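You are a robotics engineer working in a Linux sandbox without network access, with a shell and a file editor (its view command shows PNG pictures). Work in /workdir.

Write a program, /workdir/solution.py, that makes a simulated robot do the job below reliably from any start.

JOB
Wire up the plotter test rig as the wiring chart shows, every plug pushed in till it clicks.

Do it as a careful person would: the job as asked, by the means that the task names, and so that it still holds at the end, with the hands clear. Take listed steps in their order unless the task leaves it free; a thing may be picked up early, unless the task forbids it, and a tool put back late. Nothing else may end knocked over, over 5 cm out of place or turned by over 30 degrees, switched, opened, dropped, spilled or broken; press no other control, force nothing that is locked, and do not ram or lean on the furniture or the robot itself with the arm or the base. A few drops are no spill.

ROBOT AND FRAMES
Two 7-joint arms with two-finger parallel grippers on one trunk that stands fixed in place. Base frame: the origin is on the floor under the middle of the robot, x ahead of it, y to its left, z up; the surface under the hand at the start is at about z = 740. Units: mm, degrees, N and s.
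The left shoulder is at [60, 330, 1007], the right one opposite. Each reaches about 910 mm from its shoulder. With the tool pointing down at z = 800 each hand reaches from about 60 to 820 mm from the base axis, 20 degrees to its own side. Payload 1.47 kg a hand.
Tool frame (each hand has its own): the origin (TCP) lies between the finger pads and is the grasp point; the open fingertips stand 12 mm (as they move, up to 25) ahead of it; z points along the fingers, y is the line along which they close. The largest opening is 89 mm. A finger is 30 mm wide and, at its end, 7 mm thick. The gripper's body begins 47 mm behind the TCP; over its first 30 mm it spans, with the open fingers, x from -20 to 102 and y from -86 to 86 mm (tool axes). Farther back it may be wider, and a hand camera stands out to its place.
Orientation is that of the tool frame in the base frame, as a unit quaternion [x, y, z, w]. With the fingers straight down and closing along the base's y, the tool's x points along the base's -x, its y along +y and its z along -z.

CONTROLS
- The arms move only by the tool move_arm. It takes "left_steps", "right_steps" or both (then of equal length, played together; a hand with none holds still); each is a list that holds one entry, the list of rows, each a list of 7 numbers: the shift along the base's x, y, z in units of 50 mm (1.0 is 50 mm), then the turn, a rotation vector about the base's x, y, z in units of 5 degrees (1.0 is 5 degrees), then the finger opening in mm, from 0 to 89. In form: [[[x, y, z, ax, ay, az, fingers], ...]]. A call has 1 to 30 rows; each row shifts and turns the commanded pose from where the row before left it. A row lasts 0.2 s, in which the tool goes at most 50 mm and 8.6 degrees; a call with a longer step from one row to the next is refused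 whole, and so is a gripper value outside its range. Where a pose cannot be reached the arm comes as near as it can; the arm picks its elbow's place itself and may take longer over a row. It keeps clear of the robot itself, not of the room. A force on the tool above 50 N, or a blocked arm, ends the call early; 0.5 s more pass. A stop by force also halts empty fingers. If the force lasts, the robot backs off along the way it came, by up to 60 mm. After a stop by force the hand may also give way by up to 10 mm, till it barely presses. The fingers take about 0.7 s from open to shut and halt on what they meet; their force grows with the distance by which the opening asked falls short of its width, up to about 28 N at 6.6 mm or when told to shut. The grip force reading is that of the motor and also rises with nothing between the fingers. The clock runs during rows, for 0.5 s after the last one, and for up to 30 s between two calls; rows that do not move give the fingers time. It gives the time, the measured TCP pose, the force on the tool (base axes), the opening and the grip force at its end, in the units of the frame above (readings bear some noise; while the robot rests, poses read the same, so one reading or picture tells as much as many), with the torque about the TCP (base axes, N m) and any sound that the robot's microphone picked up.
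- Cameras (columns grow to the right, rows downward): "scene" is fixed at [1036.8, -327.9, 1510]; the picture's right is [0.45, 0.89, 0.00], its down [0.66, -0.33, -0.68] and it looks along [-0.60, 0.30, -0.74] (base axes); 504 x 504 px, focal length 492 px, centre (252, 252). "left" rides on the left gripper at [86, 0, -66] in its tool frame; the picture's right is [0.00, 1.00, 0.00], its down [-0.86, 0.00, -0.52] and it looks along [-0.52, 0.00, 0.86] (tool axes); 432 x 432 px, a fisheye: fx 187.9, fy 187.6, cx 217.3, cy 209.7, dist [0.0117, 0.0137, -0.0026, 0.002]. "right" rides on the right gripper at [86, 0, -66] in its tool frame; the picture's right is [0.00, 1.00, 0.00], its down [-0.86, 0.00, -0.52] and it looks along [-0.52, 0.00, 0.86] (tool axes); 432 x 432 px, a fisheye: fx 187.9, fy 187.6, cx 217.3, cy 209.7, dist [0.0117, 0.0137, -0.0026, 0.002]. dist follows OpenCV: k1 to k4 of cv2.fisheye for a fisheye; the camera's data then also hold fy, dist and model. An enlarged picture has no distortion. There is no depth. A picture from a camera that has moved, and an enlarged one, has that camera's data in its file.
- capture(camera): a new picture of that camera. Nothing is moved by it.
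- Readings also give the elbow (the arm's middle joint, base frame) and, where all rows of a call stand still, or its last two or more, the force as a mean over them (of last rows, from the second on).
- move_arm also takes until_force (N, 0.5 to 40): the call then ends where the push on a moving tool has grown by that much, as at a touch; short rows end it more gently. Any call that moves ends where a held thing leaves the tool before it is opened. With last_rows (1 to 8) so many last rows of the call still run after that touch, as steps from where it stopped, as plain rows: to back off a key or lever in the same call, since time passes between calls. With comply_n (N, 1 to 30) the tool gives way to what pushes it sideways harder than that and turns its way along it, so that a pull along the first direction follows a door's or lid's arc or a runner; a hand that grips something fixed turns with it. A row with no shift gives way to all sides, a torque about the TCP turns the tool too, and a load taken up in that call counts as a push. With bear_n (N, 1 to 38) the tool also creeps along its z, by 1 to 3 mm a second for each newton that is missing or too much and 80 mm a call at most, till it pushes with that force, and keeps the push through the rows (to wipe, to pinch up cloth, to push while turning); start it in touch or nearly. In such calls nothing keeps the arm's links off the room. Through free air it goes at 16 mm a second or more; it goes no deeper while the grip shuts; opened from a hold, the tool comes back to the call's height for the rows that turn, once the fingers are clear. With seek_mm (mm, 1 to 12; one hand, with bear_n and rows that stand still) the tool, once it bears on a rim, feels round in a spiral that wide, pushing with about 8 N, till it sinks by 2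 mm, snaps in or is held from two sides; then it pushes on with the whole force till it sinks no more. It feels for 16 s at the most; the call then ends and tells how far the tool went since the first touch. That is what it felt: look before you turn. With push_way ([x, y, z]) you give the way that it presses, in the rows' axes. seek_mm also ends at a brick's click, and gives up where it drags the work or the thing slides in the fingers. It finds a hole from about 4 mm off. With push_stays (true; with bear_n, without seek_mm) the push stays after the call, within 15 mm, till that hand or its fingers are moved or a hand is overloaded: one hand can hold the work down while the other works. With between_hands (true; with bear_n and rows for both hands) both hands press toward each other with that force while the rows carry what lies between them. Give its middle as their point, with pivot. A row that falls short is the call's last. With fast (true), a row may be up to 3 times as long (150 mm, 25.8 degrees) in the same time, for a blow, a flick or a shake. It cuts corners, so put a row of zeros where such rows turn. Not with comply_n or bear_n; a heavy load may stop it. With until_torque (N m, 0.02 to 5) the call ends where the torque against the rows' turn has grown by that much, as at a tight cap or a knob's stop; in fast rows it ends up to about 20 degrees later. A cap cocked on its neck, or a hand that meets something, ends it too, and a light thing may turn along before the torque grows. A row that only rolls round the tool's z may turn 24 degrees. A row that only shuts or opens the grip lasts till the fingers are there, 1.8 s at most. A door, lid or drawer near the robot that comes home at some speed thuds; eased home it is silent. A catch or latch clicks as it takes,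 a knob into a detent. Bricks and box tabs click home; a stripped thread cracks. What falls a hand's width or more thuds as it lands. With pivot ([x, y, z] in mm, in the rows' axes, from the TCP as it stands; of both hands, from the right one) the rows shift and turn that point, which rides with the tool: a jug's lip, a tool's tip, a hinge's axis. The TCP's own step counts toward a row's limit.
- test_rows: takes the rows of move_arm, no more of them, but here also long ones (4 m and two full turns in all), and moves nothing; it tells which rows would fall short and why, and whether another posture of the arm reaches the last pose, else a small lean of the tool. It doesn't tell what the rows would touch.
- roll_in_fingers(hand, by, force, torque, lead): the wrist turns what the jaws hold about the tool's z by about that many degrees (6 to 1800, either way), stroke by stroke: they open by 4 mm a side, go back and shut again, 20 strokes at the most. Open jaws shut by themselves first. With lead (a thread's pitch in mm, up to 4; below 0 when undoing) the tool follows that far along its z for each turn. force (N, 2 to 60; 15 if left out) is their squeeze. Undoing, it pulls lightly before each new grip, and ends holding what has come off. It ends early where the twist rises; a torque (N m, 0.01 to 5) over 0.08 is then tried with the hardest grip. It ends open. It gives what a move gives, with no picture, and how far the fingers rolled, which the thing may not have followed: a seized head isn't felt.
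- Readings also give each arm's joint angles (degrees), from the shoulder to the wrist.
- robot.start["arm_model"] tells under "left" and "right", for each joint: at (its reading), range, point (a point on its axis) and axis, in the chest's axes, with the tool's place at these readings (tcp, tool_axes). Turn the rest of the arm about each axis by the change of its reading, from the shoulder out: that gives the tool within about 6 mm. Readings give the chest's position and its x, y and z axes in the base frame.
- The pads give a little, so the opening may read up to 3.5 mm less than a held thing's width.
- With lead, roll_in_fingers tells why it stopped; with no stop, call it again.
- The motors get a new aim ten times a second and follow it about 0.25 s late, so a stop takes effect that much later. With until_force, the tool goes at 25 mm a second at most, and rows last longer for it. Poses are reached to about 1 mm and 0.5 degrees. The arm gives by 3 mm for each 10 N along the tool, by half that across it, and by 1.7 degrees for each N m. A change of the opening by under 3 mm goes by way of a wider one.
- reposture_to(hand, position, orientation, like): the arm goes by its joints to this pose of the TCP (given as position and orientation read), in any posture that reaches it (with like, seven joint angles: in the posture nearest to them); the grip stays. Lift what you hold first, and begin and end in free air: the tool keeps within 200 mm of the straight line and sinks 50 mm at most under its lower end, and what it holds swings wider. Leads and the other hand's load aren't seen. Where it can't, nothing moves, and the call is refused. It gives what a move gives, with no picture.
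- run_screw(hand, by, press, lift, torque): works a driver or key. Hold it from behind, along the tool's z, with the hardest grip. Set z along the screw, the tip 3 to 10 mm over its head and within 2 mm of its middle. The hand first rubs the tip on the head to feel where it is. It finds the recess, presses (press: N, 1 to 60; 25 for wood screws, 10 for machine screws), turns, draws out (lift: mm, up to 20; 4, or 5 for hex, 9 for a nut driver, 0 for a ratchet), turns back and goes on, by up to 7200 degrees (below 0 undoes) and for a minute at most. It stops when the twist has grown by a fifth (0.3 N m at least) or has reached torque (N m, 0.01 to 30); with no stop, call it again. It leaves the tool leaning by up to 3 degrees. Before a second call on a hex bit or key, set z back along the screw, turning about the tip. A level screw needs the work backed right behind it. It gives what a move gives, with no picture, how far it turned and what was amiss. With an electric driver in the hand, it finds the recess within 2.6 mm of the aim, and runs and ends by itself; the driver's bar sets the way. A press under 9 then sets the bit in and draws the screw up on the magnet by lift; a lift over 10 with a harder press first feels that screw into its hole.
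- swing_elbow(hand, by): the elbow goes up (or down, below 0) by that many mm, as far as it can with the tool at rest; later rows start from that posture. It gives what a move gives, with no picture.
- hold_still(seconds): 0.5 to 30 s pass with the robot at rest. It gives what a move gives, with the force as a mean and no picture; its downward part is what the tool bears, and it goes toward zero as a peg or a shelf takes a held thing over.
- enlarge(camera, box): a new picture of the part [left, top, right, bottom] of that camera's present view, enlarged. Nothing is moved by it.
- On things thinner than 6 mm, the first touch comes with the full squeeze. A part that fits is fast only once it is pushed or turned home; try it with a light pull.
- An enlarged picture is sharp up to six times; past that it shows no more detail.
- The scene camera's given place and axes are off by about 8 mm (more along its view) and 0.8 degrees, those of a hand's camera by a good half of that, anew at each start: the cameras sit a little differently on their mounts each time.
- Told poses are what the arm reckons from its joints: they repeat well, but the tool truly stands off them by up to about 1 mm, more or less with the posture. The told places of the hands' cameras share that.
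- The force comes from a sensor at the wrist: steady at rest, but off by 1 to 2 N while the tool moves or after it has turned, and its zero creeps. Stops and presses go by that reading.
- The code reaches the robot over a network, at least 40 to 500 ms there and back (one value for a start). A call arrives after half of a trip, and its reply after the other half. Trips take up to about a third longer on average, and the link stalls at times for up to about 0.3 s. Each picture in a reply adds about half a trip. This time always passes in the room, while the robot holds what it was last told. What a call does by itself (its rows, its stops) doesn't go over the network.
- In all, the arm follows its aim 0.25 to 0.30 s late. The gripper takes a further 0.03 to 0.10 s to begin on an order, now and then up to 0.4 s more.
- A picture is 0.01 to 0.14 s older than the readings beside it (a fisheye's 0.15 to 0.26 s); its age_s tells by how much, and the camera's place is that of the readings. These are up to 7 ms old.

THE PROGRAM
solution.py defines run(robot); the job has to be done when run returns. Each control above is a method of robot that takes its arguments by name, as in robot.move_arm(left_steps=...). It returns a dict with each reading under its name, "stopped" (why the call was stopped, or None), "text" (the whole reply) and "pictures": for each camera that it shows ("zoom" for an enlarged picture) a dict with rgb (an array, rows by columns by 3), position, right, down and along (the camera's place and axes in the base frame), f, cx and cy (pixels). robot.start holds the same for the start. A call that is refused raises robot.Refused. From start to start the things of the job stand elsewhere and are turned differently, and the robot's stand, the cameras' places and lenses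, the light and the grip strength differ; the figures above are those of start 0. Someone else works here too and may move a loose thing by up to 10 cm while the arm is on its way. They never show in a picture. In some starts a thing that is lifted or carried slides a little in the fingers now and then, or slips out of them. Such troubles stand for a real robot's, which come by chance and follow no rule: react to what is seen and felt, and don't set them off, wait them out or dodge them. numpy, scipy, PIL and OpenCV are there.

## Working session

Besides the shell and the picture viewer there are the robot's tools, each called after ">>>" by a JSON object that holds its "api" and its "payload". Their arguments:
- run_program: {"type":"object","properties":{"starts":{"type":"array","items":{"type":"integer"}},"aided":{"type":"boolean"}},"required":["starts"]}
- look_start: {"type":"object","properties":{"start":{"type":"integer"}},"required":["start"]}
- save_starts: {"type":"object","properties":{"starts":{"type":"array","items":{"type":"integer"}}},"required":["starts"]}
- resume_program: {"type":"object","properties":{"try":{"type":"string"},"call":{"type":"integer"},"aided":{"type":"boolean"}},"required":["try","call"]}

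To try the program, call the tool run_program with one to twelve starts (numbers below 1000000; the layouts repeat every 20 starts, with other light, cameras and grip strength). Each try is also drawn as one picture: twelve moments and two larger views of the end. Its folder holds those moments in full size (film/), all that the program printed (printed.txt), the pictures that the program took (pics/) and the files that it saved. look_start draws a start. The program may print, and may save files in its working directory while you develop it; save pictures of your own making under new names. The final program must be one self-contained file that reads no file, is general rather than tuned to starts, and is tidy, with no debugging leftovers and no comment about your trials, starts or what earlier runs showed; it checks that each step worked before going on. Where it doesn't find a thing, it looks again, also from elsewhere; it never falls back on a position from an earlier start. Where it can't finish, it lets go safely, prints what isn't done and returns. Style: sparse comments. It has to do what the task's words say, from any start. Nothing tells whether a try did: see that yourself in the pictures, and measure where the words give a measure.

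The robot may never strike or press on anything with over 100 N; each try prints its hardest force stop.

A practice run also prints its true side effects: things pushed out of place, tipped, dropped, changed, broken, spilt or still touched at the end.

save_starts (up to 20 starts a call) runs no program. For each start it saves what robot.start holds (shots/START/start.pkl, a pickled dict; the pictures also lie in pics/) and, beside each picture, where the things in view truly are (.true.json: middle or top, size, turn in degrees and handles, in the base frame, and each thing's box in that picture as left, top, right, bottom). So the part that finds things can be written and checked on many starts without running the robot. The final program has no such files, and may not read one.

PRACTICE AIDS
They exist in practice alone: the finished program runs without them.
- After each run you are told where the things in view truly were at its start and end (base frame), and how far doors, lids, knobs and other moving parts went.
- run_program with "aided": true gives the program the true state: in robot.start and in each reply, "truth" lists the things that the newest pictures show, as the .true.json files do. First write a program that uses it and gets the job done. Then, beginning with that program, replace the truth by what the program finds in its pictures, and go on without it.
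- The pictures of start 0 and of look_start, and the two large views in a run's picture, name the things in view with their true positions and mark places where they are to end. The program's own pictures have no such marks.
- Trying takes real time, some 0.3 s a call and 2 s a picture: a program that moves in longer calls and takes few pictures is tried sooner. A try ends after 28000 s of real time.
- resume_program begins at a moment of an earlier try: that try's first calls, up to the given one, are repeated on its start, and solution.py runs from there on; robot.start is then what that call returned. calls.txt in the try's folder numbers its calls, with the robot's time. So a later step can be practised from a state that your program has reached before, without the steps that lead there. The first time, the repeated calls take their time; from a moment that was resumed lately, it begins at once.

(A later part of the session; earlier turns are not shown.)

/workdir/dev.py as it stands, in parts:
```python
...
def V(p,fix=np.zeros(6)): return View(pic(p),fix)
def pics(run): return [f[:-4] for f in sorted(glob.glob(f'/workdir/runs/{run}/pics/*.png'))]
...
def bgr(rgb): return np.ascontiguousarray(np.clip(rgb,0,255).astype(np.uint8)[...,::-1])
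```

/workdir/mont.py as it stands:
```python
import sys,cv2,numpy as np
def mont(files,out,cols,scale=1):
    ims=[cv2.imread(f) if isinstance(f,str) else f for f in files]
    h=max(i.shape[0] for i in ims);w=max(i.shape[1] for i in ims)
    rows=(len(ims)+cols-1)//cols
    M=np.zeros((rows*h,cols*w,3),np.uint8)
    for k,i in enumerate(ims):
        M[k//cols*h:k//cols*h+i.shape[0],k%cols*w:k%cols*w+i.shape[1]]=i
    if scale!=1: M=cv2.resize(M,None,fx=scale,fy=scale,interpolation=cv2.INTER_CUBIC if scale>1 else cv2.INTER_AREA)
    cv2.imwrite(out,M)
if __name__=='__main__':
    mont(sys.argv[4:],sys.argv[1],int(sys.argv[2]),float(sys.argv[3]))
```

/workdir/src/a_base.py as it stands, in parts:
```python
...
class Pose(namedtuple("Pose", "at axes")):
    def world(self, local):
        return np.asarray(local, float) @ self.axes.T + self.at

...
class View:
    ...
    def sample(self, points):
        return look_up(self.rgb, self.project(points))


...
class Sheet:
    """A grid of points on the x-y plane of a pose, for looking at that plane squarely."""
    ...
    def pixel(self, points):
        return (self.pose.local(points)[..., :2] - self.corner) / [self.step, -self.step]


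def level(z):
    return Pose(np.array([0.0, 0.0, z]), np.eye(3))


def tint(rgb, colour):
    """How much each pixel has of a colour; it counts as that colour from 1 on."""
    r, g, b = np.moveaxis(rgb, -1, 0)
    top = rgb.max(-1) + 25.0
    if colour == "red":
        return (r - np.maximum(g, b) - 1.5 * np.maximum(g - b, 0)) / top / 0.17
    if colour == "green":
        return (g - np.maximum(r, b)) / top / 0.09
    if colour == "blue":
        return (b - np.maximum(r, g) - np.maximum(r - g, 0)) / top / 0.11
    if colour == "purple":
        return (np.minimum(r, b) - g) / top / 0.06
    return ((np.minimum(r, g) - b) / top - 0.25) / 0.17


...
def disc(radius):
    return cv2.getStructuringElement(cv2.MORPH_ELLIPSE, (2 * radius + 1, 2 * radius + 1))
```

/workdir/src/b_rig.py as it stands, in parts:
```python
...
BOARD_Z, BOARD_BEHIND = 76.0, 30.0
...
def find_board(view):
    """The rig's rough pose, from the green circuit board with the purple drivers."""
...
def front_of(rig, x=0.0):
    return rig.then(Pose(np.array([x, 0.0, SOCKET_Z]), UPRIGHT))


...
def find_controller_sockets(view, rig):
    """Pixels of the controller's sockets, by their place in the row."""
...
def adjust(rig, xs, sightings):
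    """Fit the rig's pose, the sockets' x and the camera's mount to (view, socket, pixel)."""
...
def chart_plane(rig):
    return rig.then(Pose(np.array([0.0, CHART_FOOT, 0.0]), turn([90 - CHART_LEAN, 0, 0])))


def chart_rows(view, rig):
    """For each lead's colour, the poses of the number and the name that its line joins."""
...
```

```bash
cd /workdir && cat src/b_rig.py && cat dev.py && cat t1.py
```

```text
# ---------------------------------------------------------------- the rig and its chart

BOARD_Z, BOARD_BEHIND = 76.0, 30.0
SOCKET_Z, SOCKET_PITCH = 39.0, 40.0
CONTROLLER_X = SOCKET_PITCH * np.array([-1.5, -0.5, 0.5, 1.5])
CHART_FOOT, CHART_LEAN = 90.0, 25.0
UPRIGHT = turn([90, 0, 0])


def find_board(view):
    """The rig's rough pose, from the green circuit board with the purple drivers."""
    sheet = Sheet(level(TABLE_Z + BOARD_Z), (150, 1000), (-300, 500), 1.5)
    rgb = view.sample(sheet.points)
    purple = tint(rgb, "purple") > 1
    solid = ((tint(rgb, "green") > 1.5) | purple).astype(np.uint8)
    solid = cv2.morphologyEx(solid, cv2.MORPH_CLOSE, disc(4))
    best, most = None, 30
    for mask, stats in blobs(cv2.morphologyEx(solid, cv2.MORPH_OPEN, disc(3))):
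        if stats[4] < 1200:
            continue
        corners = sheet.point(cv2.boxPoints(cv2.minAreaRect(cv2.findNonZero(mask.astype(np.uint8)))))
        short, long = sorted([corners[1] - corners[0], corners[2] - corners[1]], key=length)
        if 120 < length(long) < 180 and 30 < length(short) < 70 and (purple & mask).sum() > most:
            most = (purple & mask).sum()
            back = np.cross(UP, long)
            axes = turn([0, 0, heading(back * np.sign(back[1]))])
            best = Pose(corners.mean(0) - axes @ [0, BOARD_BEHIND, BOARD_Z], axes)
    return best


def front_of(rig, x=0.0):
    return rig.then(Pose(np.array([x, 0.0, SOCKET_Z]), UPRIGHT))


def socket_pattern(step, outlined):
    x, z = np.meshgrid(np.arange(-round(8.5 / step), round(8.5 / step) + 1) * step,
                       np.arange(-round(5.5 / step), round(5.5 / step) + 1) * step)
    outside = np.maximum(np.abs(x) - 5.9, np.abs(z) - 3.35)
    pattern = np.exp(-(outside / 0.6) ** 2) if outlined else np.tanh((outside + 0.35) / 0.5)
    return pattern.astype(np.float32)


def socket_matches(view, sheet, outlined):
    """For each point of the sheet, how well an empty socket fits there."""
    grey = np.log(view.sample(sheet.points).mean(-1) + 25)
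    pattern = socket_pattern(sheet.step, outlined)
    rows, columns = (n // 2 for n in pattern.shape)
    fit = np.pad(cv2.matchTemplate(grey, pattern, cv2.TM_CCOEFF_NORMED), ((rows,) * 2, (columns,) * 2))
    seen = cv2.erode(view.sees(sheet.points).astype(np.uint8), np.ones(pattern.shape, np.uint8))
    return fit * seen


def peak(fit):
    row, column = np.unravel_index(fit[1:-1, 1:-1].argmax(), fit[1:-1, 1:-1].shape) + np.array([1, 1])
    three = np.array([fit[row, column - 1:column + 2], fit[row - 1:row + 2, column]])
    bend = np.minimum(three[:, 0] - 2 * three[:, 1] + three[:, 2], -1e-6)
    offset = np.clip(0.5 * (three[:, 0] - three[:, 2]) / bend, -1, 1)
    return np.array([column, row]) + offset, fit[row, column]


def find_socket(view, front, outlined, within):
    """Where the view shows the socket that is expected at the origin of front, or None."""
    sheet = Sheet(front, (-within - 9, within + 9), (-within - 6, within + 6), 0.25)
    uv, fit = peak(socket_matches(view, sheet, outlined))
    return sheet.point(uv) if fit > (0.45 if outlined else 0.7) else None


def find_controller_sockets(view, rig):
    """Pixels of the controller's sockets, by their place in the row."""
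    sheet = Sheet(front_of(rig), (-90, 90), (-22, 22), 0.25)
    fit = cv2.dilate(socket_matches(view, sheet, True), disc(8))
    total = sum(np.roll(fit, -round(x / sheet.step), 1) for x in CONTROLLER_X)
    total[:, np.abs(np.arange(total.shape[1]) * sheet.step - 90) > 18] = 0
    shift = sheet.point(peak(cv2.blur(total, (9, 9)))[0]) - sheet.pose.at
    found = {i: find_socket(view, front_of(rig, x).moved(shift), True, 4)
             for i, x in enumerate(CONTROLLER_X)}
    return {i: view.project(point) for i, point in found.items() if point is not None}


def find_device_sockets(view, rig):
    """The rig's x of each socket that the view shows beside the controller."""
    sheet = Sheet(front_of(rig), (-320, 320), (-10, 10), 0.5)
    fit = socket_matches(view, sheet, False)
    xs = rig.local(sheet.points[0])[:, 0]
    grey = view.sample(sheet.points).mean(-1)
    fit[cv2.blur(grey, (15, 7)) > 0.85 * cv2.blur(grey, (51, 31))] = 0
    fit[:, np.abs(xs) < 100] = 0
    found = []
    while fit.max() > 0.75:
        found.append(rig.local(sheet.point(peak(fit)[0]))[0])
        fit[:, np.abs(xs - found[-1]) < 45] = 0
    return found


def adjust(rig, xs, sightings):
    """Fit the rig's pose, the sockets' x and the camera's mount to (view, socket, pixel)."""
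    def unpack(q):
        return Pose(rig.at + q[6:9], turn([0, 0, q[9]]) @ rig.axes), xs + q[10:], q[:6]

    def misses(q):
        pose, places, fix = unpack(q)
        for view in {s[0] for s in sightings}:
            view.correct(fix)
        seen = [(view.project(front_of(pose, places[i]).at) - uv) * 600 / view.focal
                for view, i, uv in sightings]
        return np.concatenate([*seen, q[:3] / 5, q[3:6] / 0.5, (places[:4] - CONTROLLER_X) / 0.3,
                               q[14:] / 50])

    best = least_squares(misses, np.zeros(10 + len(xs)), loss="soft_l1", diff_step=None)
    return *unpack(best.x), float(np.median(np.abs(misses(best.x)[:2 * len(sightings)])))


def lettering(view, pose, half_width, half_height, light):
    """The word or digit written round the origin of pose, cut out and brought to one size."""
    sheet = Sheet(pose, (-half_width, half_width), (-half_height, half_height), half_height / 30)
    if not view.sees(sheet.points).all():
        return None
    grey = view.sample(sheet.points).mean(-1)
    ground = cv2.morphologyEx(grey, cv2.MORPH_OPEN if light else cv2.MORPH_CLOSE, disc(12))
    ink = np.abs(grey - ground) / (np.maximum(grey, ground) + 20)
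    ink /= np.percentile(ink, 98) + 1e-6
    rows, columns = ink.shape
    letters = [s for _, s in blobs(ink > 0.5) if s[0] > 0 and s[0] + s[2] < columns
               and s[1] > 0 and s[1] + s[3] < rows and s[3] > 0.25 * rows]
    if not letters:
        return None
    boxes = np.array(letters)
    (left, top), (right, bottom) = boxes[:, :2].min(0), (boxes[:, :2] + boxes[:, 2:4]).max(0)
    cut = cv2.resize(ink[top:bottom, left:right], (24 if light else 120, 24), interpolation=cv2.INTER_AREA)
    cut = cv2.GaussianBlur(cut, (0, 0), 1.5).ravel()
    return unit(cut - cut.mean())


def socket_label(view, rig, x, on_controller):
    pose = front_of(rig, x).then(Pose(np.array([0.0, 16.0, 0.0]), np.eye(3)))
    return lettering(view, pose, 10 if on_controller else 29, 9.5, on_controller)


def chart_plane(rig):
    return rig.then(Pose(np.array([0.0, CHART_FOOT, 0.0]), turn([90 - CHART_LEAN, 0, 0])))


def chart_rows(view, rig):
    """For each lead's colour, the poses of the number and the name that its line joins."""
    sheet = Sheet(chart_plane(rig), (-300, 300), (40, 300), 1.0)
    rgb = view.sample(sheet.points)
    rows = {}
    for colour in COLOURS:
        for mask, (_, _, width, height, _) in blobs(tint(rgb, colour) > 1.2):
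            if 140 < width < 230 and height < 35:
                v, u = np.nonzero(mask)
                line = np.polyfit(u, v, 1)
                left, right = sheet.point([[end, np.polyval(line, end)] for end in (u.min(), u.max())])
                along, normal = unit(right - left), sheet.pose.axes[:, 2]
                axes = np.array([along, np.cross(normal, along), normal]).T
                span = length(right - left)
                rows[colour] = (Pose(left - 0.165 * span * along, axes),
                                Pose(right + 0.34 * span * along, axes), span)
    return rows


def pair_off(wanted, offered):
    """For each wanted lettering, the index of the offered one that reads the same, or None."""
    if any(item is None for item in wanted + offered):
        return None
    alike = np.array(wanted) @ np.array(offered).T
    rows, columns = linear_sum_assignment(-alike)
    sure = (alike.argmax(1) == columns).all() and alike[rows, columns].min() > 0.5
    return list(columns) if sure else None
import json,glob,cv2,numpy as np,os
exec(''.join(open(f).read() for f in sorted(glob.glob('/workdir/src/*.py'))))
np.set_printoptions(precision=2,suppress=True,linewidth=200)
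def pic(p):
    c=json.load(open(p+'.json')); c['rgb']=cv2.imread(p+'.png')[:,:,::-1].copy(); return c
def V(p,fix=np.zeros(6)): return View(pic(p),fix)
def pics(run): return [f[:-4] for f in sorted(glob.glob(f'/workdir/runs/{run}/pics/*.png'))]
def save(name,rgb): cv2.imwrite('/workdir/v/'+name,np.clip(rgb,0,255).astype(np.uint8)[...,::-1])
from mont import mont
def bgr(rgb): return np.ascontiguousarray(np.clip(rgb,0,255).astype(np.uint8)[...,::-1])
from dev import *
for s in range(20):
    r=[find_board(V(f'shots/{s}/pics/000_{c}')) for c in ('left','right','scene')]
    print(s,[None if x is None else (x.at[:2].round(0).tolist(),round(float(heading(x.axes[:,1])),1)) for x in r])
for s in (0,1,5,9,17,18):
    P=pics(f'009_start{s}')[3:]
    rig=find_board(V(P[0])); vs=[V(P[i]) for i in (7,8,10,14,16,17)]
    S=[(v,i,uv) for v in vs for i,uv in find_controller_sockets(v,rig).items()]
    rig2,xs,fix,e=adjust(rig,CONTROLLER_X,S)
    print(s,len(S),rig.at,rig2.at,heading(rig2.axes[:,1]).round(2),xs,fix,round(e,2))
    print('   ',[np.array(find_device_sockets(V(P[i],fix),rig2)) for i in (9,11,12,15)])
```

```bash
cd /workdir && cat xlib.py && cat e7.py && cat reach.py && cat mont.py
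```

```text
import numpy as np, cv2, time
from scipy.spatial.transform import Rotation as Rot
np.set_printoptions(precision=2,suppress=True,linewidth=200)
def rv(v): return Rot.from_rotvec(np.radians(np.asarray(v,float))).as_matrix()
def unit(v): v=np.asarray(v,float); return v/np.linalg.norm(v)
FACE=np.array([[0,-1,0],[-1,0,0],[0,0,-1.]]).T
def ori(yaw=0,tilt=0,roll=0):
    return rv([0,0,yaw])@rv([0,-roll,0])@rv([tilt,0,0])@FACE
class Bot:
    def __init__(s,robot):
        s.r=robot; s.last=robot.start
        s.gap={h:float(np.clip(robot.start[h+'_finger_gap'],0,89)) for h in('left','right')}
    def pose(s,h): return np.array(s.last[h+'_position']),Rot.from_quat(s.last[h+'_orientation']).as_matrix()
    def show(s,h,tag=''):
        l=s.last; extra=[x for x in l['text'].split('\n') if not x.startswith(('stopped','left_','right_','chest','clock','left joints','right joints'))]
        print(tag,'t',l['clock'],l[h+'_position'],'F',l.get(h+'_mean force',l[h+'_contact_force']),'M',l[h+'_moment'],'gap',l[h+'_finger_gap'],l[h+'_grasp_force'],'q',l[h+'_joint angles'],(l['stopped'] or '')[:70],extra)
    def rows(s,h,rows,**k):
        s.last=s.r.move_arm(**{h+'_steps':[[list(map(float,r)) for r in rows]]},**k); return s.last
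    def go(s,h,p,R=None,gap=None,step=40,**k):
        p0,R0=s.pose(h)
        if gap is not None: s.gap[h]=gap
        d=np.asarray(p,float)-p0; w=np.degrees(Rot.from_matrix((R0 if R is None else R)@R0.T).as_rotvec())
        n=int(max(1,np.ceil(np.linalg.norm(d)/step),np.ceil(np.linalg.norm(w)/8)))
        row=[*(d/n/50),*(w/n/5),s.gap[h]]
        while n>0:
            s.rows(h,[row]*min(n,30),**k); n-=30
            if s.last['stopped']: break
        return s.last
    def by(s,h,d,n=1,**k):
        return s.rows(h,[[*(np.array(d)/n/50),0,0,0,s.gap[h]]]*n,**k)
    def grip(s,h,g,n=1):
        s.gap[h]=g; return s.rows(h,[[0,0,0,0,0,0,g]]*n)
    def still(s,t=.5): s.last=s.r.hold_still(seconds=t); return s.last
    def cap(s,c): return s.r.capture(camera=c)['pictures'][c]
    def zoom(s,c,box): return s.r.enlarge(camera=c,box=[int(round(b)) for b in box])['pictures']['zoom']
    def pix(s,h,P):
        p,R=s.pose(h); q=R.T@(np.asarray(P)-p)-[86,0,-66]
        c=np.array([q[1],q@[-.856,0,-.517],q@[-.517,0,.856]]); r=np.hypot(c[0],c[1]); t=np.arctan2(r,c[2]); t*=1+.0117*t*t+.0137*t**4
        return np.array([217.3,209.7])+187.8*t*c[:2]/max(r,1e-9)
    def look(s,h,P,half=45):
        u,v=s.pix(h,P); return s.zoom(h,[u-half,v-half,u+half,v+half])
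def aim(P,R,dist,up=8):
    a=np.radians(31.1-up); d=R@[-np.sin(a),0,np.cos(a)]
    return np.asarray(P)-d*dist-R@[86,0,-66]
def region(b,h,pts):
    uv=np.array([b.pix(h,p) for p in pts]); lo,hi=np.clip(uv.min(0),0,432),np.clip(uv.max(0),0,432)
    z=b.zoom(h,[*lo,*hi]); print(lo,hi,z['rgb'].shape,z['f'],z['cx'],z['cy']); return z
def run(robot):
    b=Bot(robot); h='left'
    ch=[t for t in robot.start['truth'] if t['name']=='wiring chart'][0]['centre']
    c,f=ch[0]-3,ch[1]-180
    b.go('right',[350,-380,1050])
    b.go(h,[480,0,1080],ori(0,0)); b.by(h,[0,0,0]); b.cap(h); b.look(h,[c,f+30,815],50)
    b.go(h,[min(c,540),f+60,1100],ori(0,20)); b.by(h,[0,0,0]); b.show(h); b.cap(h)
    region(b,h,[[c+x,f+90+(z-740)*.466,z] for x in(-210,0,210) for z in (780,1005)])
    b.go(h,[c,f-20,970],ori(0,-31)); b.by(h,[0,0,0]); b.show(h); b.cap(h)
    for x0 in (-350,-20):
        region(b,h,[[c+x0+x,f+y,745] for x in(0,180,370) for y in (-340,-150,20)])
    S=np.array([c,f,779.])
    for k,(yaw,tilt,roll,dist) in enumerate([(0,-5,0,230),(35,20,0,220),(0,25,0,220),(-35,20,0,220),(0,10,30,220),(0,10,-20,220)]):
        R=ori(yaw,tilt,roll); b.go(h,aim(S,R,dist),R); b.by(h,[0,0,0],2); b.show(h)
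        region(b,h,[S+[x,0,z] for x in(-85,85) for z in (-20,35)])
        if k in (1,2): region(b,h,[S+[x,0,z] for x in(-275,-110) for z in (-20,35)])
        if k in (2,3): region(b,h,[S+[x,0,z] for x in(275,110) for z in (-20,35)])
        if k==2: b.cap(h)
    for t in robot.start['truth']:
        if t['name'].endswith('plug') and np.hypot(t['centre'][0]-60,t['centre'][1]-330)<690 and t['name'][:3] not in getattr(b,'done',''):
            b.done=getattr(b,'done','')+t['name'][:3]
            R=ori(t['yaw'],0); P=np.array(t['centre'])
            b.go(h,P+R@[8,0,-75],R,gap=40); b.by(h,[0,0,0],2); b.look(h,P,45); print(t)
import numpy as np,json
from xlib import *
def need(S,P,R,d=17):
    z=R[:,2]; v=P-S-(247+d)*z; a=v@z; p=np.linalg.norm(v-a*z)
    return np.hypot(a,p-76)
S=np.array([60,330,1007.])
for s in range(20):
    th=[t for c in ['scene','left','right'] for t in json.load(open(f'shots/{s}/pics/000_{c}.true.json'))['things'] if 'wiring' in t['name']][0]['centre']
    out=[]
    for dx in (232,143,57):
        P=np.array([th[0]+dx,th[1]-180-40,779.])
        out.append([int(need(S,P,ori(0,0,r))) for r in (0,25,32,39,45)])
    print(s,th[:2],out)
import sys,cv2,numpy as np
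def mont(files,out,cols,scale=1):
    ims=[cv2.imread(f) if isinstance(f,str) else f for f in files]
    h=max(i.shape[0] for i in ims);w=max(i.shape[1] for i in ims)
    rows=(len(ims)+cols-1)//cols
    M=np.zeros((rows*h,cols*w,3),np.uint8)
    for k,i in enumerate(ims):
        M[k//cols*h:k//cols*h+i.shape[0],k%cols*w:k%cols*w+i.shape[1]]=i
    if scale!=1: M=cv2.resize(M,None,fx=scale,fy=scale,interpolation=cv2.INTER_CUBIC if scale>1 else cv2.INTER_AREA)
    cv2.imwrite(out,M)
if __name__=='__main__':
    mont(sys.argv[4:],sys.argv[1],int(sys.argv[2]),float(sys.argv[3]))
```

View /workdir/start0/pics/000_scene.png

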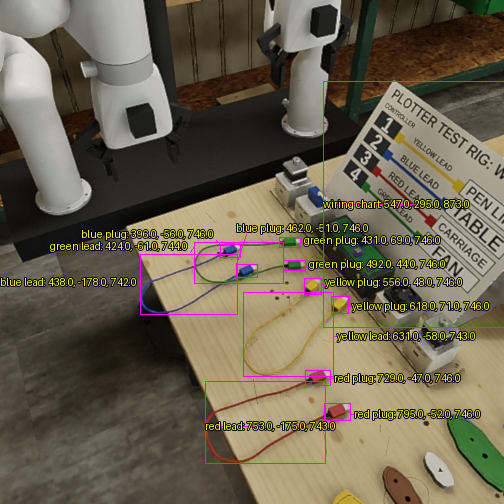

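```bash
cd /workdir && python3 -c "
from dev import *
P=pics('009_start5')[3:]
print(len(P))
mont([p+'.png' for p in P[:20]],'v/a.png',5,0.8)
"
```

```text
21
```

View /workdir/v/a.png

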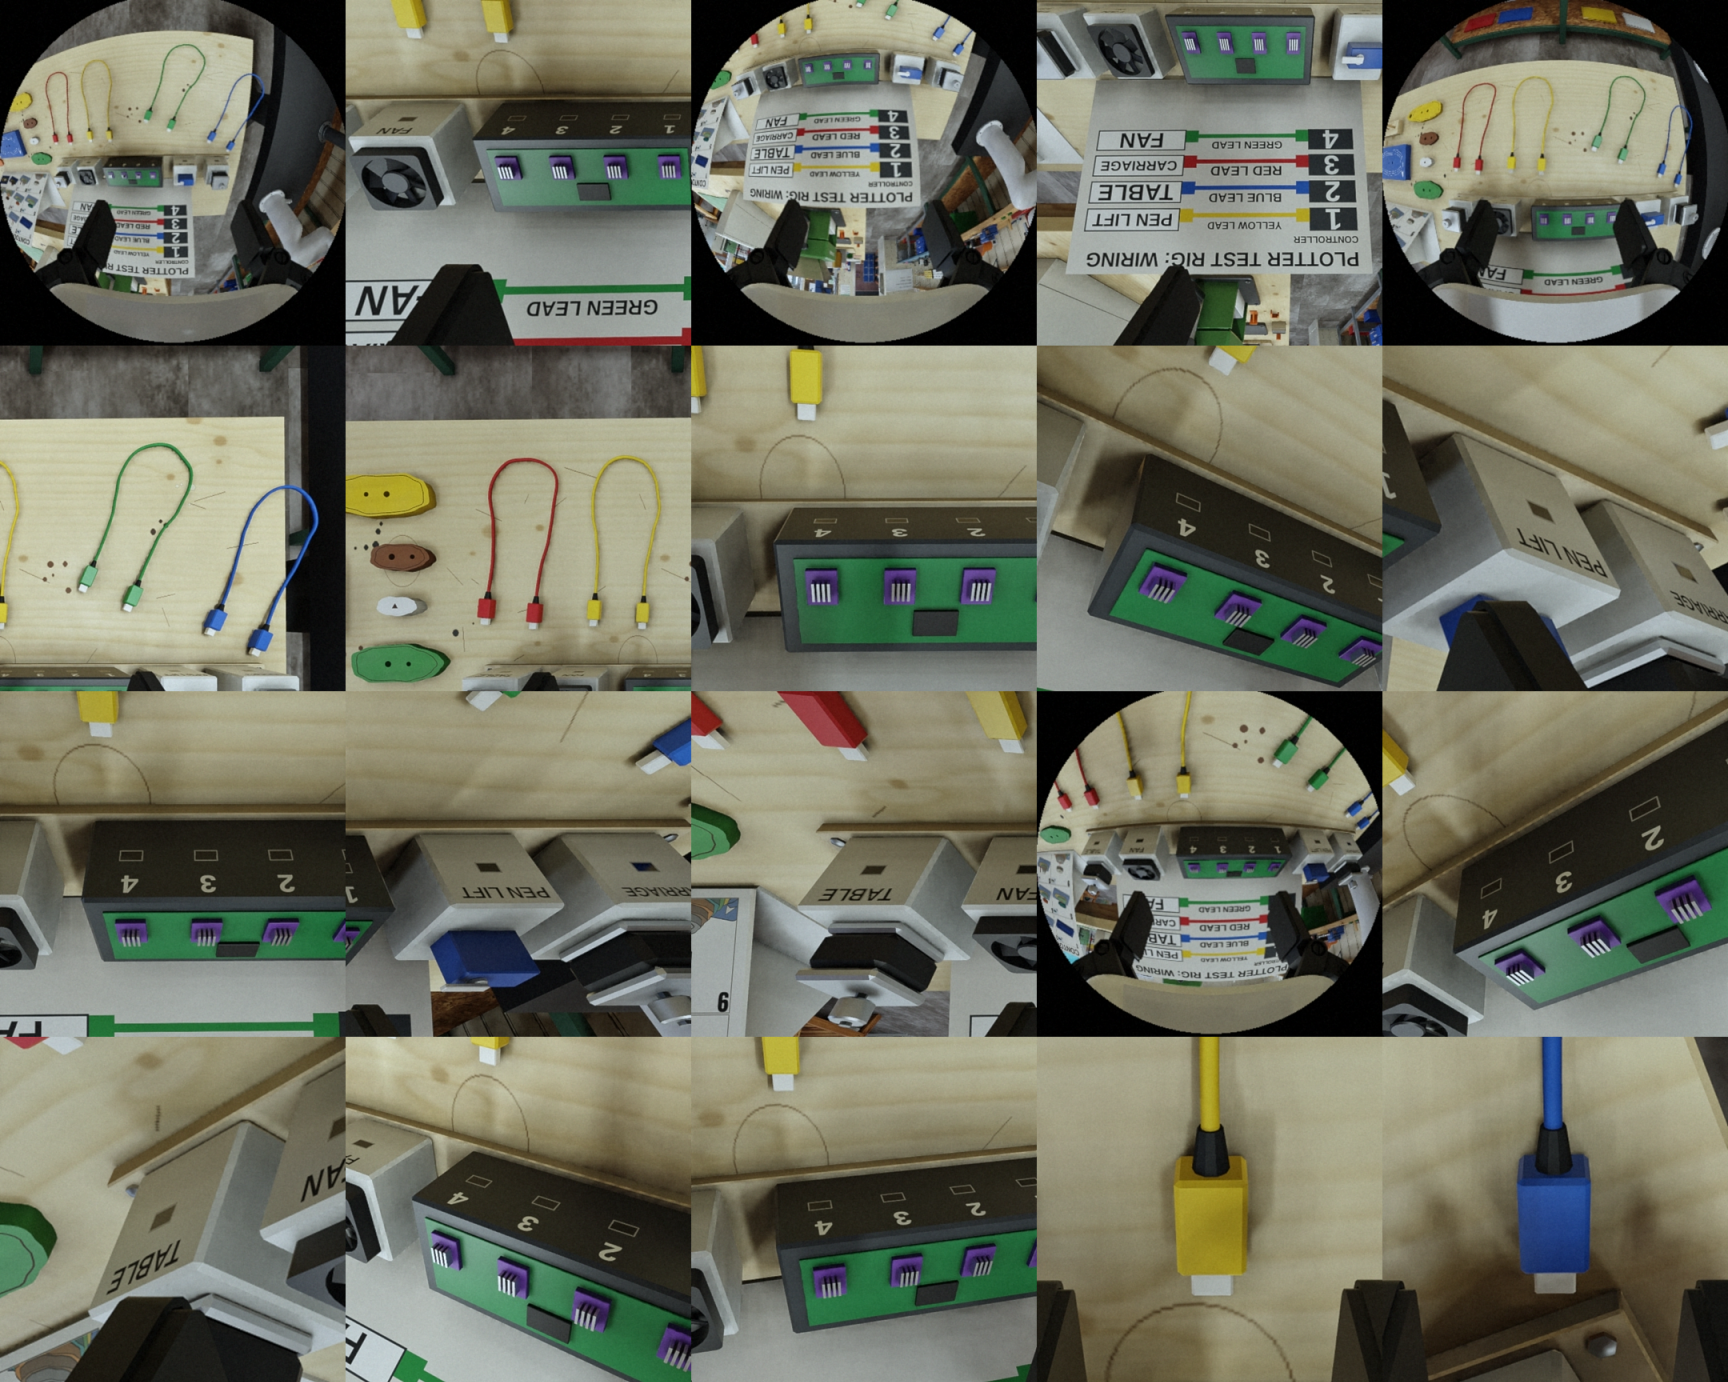

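```bash
cd /workdir && cat > t2.py <<'E'
from dev import *
ims=[]
for p in [pics('009_start5')[3],'shots/7/pics/000_left','shots/15/pics/000_left','shots/0/pics/000_left',pics('009_start5')[4],pics('009_start9')[3]]:
    view=V(p)
    sheet = Sheet(level(TABLE_Z + BOARD_Z), (400, 750), (0, 330), 1.5)
    rgb = view.sample(sheet.points)
    m=np.dstack([tint(rgb,'purple')*100,tint(rgb,'green')*60,0*rgb[...,0]])
    ims+= [bgr(rgb),bgr(m)]
mont(ims,'v/a.png',4,2)
E
python3 t2.py
```

```text
(no output)
```

View /workdir/v/a.png

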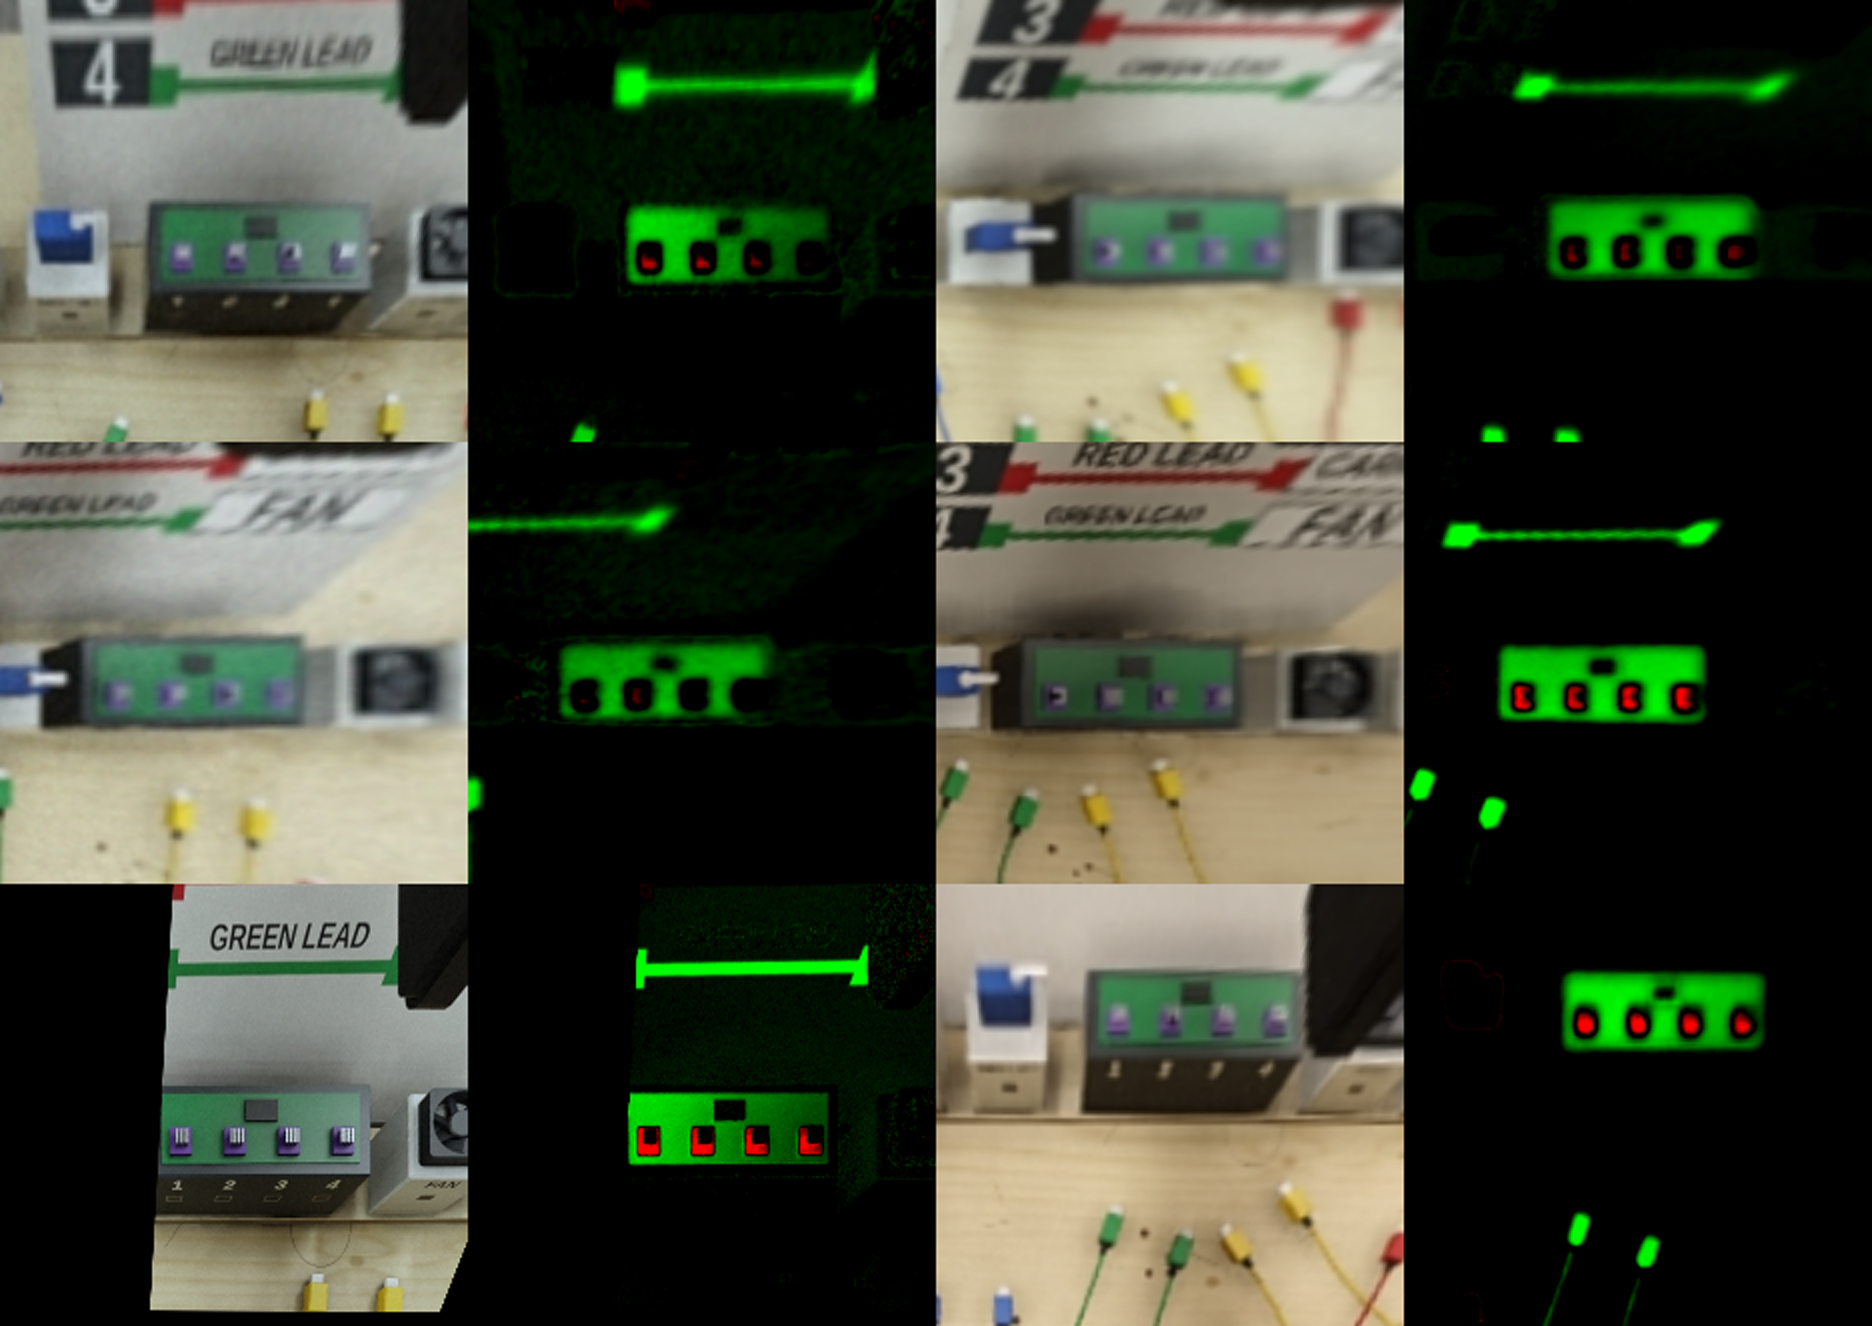

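```bash
cd /workdir && python3 - <<'E'
s=open('src/a_base.py').read()
s=s.replace('''(np.minimum(r, b) - g) / top / 0.06''','''(b - g) / top / 0.05''')
open('src/a_base.py','w').write(s)
s=open('src/b_rig.py').read()
s=s.replace("BOARD_Z, BOARD_BEHIND = 76.0, 30.0","BOARD_Z, BOARD_BEHIND = 76.0, 35.0")
s=s.replace('''    purple = tint(rgb, "purple") > 1
    solid = ((tint(rgb, "green") > 1.5) | purple).astype(np.uint8)
    solid = cv2.morphologyEx(solid, cv2.MORPH_CLOSE, disc(4))
''','''    purple = tint(rgb, "purple") > 1
    solid = cv2.morphologyEx((tint(rgb, "green") > 1.1).astype(np.uint8), cv2.MORPH_CLOSE, disc(9))
''')
open('src/b_rig.py','w').write(s)
E
python3 t1.py
```

```text
0 [([548.0, 114.0], -0.0), ([538.0, 106.0], -0.0), ([542.0, 113.0], -0.0)]
1 [([546.0, 117.0], -0.0), None, ([560.0, 98.0], -0.0)]
2 [([542.0, 118.0], -0.0), ([546.0, 105.0], 1.0), ([558.0, 126.0], -0.0)]
3 [([536.0, 118.0], -0.0), ([541.0, 98.0], -0.0), ([544.0, 127.0], -0.0)]
4 [([548.0, 62.0], -0.0), ([544.0, 56.0], -0.0), ([544.0, 58.0], -0.0)]
5 [([594.0, 114.0], -0.0), ([588.0, 118.0], -0.0), ([587.0, 118.0], -0.0)]
6 [([590.0, 114.0], -0.0), ([579.0, 102.0], -0.0), ([596.0, 112.0], -0.0)]
7 [([585.0, 117.0], -0.0), ([580.0, 117.0], -0.0), ([604.0, 115.0], -0.0)]
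8 [([589.0, 110.0], -0.0), ([583.0, 103.0], -0.0), ([616.0, 108.0], -0.0)]
9 [([584.0, 214.0], -0.0), ([593.0, 204.0], -0.0), ([599.0, 223.0], -0.8)]
10 [([540.0, 111.0], -0.0), ([540.0, 97.0], -1.0), ([561.0, 106.0], -0.0)]
11 [([536.0, 66.0], -0.0), ([545.0, 70.0], -0.0), ([546.0, 56.0], -0.0)]
12 [([589.0, 112.0], -0.0), ([586.0, 107.0], -0.0), ([591.0, 103.0], -1.0)]
13 [([583.0, 110.0], -0.0), None, ([628.0, 122.0], -0.0)]
14 [([538.0, 111.0], -0.0), ([534.0, 100.0], -0.0), None]
15 [([547.0, 116.0], -0.0), None, ([544.0, 106.0], -0.0)]
16 [([586.0, 112.0], -0.0), ([585.0, 106.0], -0.0), ([604.0, 114.0], -0.0)]
17 [([544.0, 68.0], -0.0), ([534.0, 50.0], -0.0), ([557.0, 63.0], -0.0)]
18 [([585.0, 112.0], -0.0), ([584.0, 98.0], -0.0), ([592.0, 116.0], -0.0)]
19 [([542.0, 108.0], -0.0), ([532.0, 100.0], -0.0), ([517.0, 120.0], -1.0)]
0 24 [543.   116.25 740.  ] [544.51 114.38 739.6 ] -0.24 [-60.02 -20.    20.01  60.02] [-3.47 -1.82  2.6   0.51  0.25 -0.13] 0.25
    [array([-145.4 , -235.95]), array([-144.88, -235.  ]), array([145.03, 235.09]), array([144.41, 234.48])]
1 16 [537. 114. 740.] [544.78 114.09 739.7 ] 0.03 [-59.96 -19.99  19.95  60.  ] [-3.63 -3.3  -8.64  0.14 -0.18  0.09] 0.15
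    [array([-233.9]), array([-234.41]), array([145.52, 236.32]), array([145.7 , 236.72])]
5 18 [591.75 113.25 740.  ] [594.66 113.79 739.23] 0.2 [-60.   -20.05  20.    60.05] [ 0.45 -0.28 10.06  0.16 -0.09  0.03] 0.26
    [array([-145.29, -235.6 ]), array([-144.89, -234.78]), array([235.26]), array([235.52])]
9 20 [593.25 200.25 740.  ] [595.26 215.15 740.08] -0.07 [-60.07 -19.87  19.91  60.04] [ 0.85  3.54  4.88 -0.21 -0.09 -0.18] 0.16
    [array([-143.56, -232.8 ]), array([-143.94, -233.13]), array([233.43, 143.85]), array([233.53, 143.89])]
17 24 [538.5   62.25 740.  ] [544.45  63.85 739.5 ] -0.25 [-60.   -20.01  19.99  60.02] [-4.27 -2.74 -0.31 -0.03 -0.04  0.06] 0.22
    [array([-233.8 , -144.48]), array([-144.56, -234.11]), array([145.13, 235.57]), array([145.01, 235.64])]
18 23 [590.25 108.75 740.  ] [594.9  114.64 739.54] 0.23 [-59.99 -20.02  20.04  59.97] [-0.72 -1.77 -1.72 -0.37  0.21  0.17] 0.19
    [array([-144.44, -234.28]), array([-234.67, -144.95]), array([235.13, 144.84]), array([145.26, 235.86])]
```

```bash
cd /workdir && cat > t2.py <<'E'
from dev import *
import pickle
ims=[];rigs={}
for s in (0,1,5,9,17,18):
    P=pics(f'009_start{s}')[3:]
    rig=find_board(V(P[0])); vs=[V(P[i]) for i in (7,8,10,14,16,17)]
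    S=[(v,i,uv) for v in vs for i,uv in find_controller_sockets(v,rig).items()]
    rig,xs,fix,e=adjust(rig,CONTROLLER_X,S)
    rigs[s]=(rig.at,rig.axes,fix)
    v=V(P[3],fix)
    sheet = Sheet(chart_plane(rig), (-300, 300), (0, 300), 1.0)
    im=bgr(v.sample(sheet.points))
    rows=chart_rows(v,rig)
    for c,(a,b,span) in rows.items():
        for p,w,h in ((a,.12*span,.1*span),(b,.3*span,.085*span)):
            q=sheet.pixel(p.world([[-w,-h,0],[w,-h,0],[w,h,0],[-w,h,0]]))
            cv2.polylines(im,[q.round().astype(np.int32)],True,(255,0,255),1)
    print(s,[(c,round(r[2])) for c,r in rows.items()])
    ims.append(im)
    f=Sheet(front_of(rig),(-300,300),(-40,50),0.5)
    ims.append(np.vstack([bgr(V(P[i],fix).sample(f.points))[:,a:a+601] for i,a in ((10,300),(11,0),(12,600))]))
pickle.dump(rigs,open('rigs.pkl','wb'))
mont(ims[0::2],'v/a.png',3,1)
mont(ims[1::2],'v/b.png',3,1)
E
python3 t2.py
```

```text
0 [('red', 181), ('yellow', 176), ('green', 185), ('blue', 179)]
1 [('red', 180), ('yellow', 175), ('green', 183), ('blue', 178)]
5 [('red', 184), ('yellow', 179), ('green', 187), ('blue', 184)]
9 [('red', 183), ('yellow', 176), ('green', 184), ('blue', 180)]
17 [('red', 187), ('yellow', 181), ('green', 190), ('blue', 184)]
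18 [('red', 187), ('yellow', 180), ('green', 190), ('blue', 185)]
```

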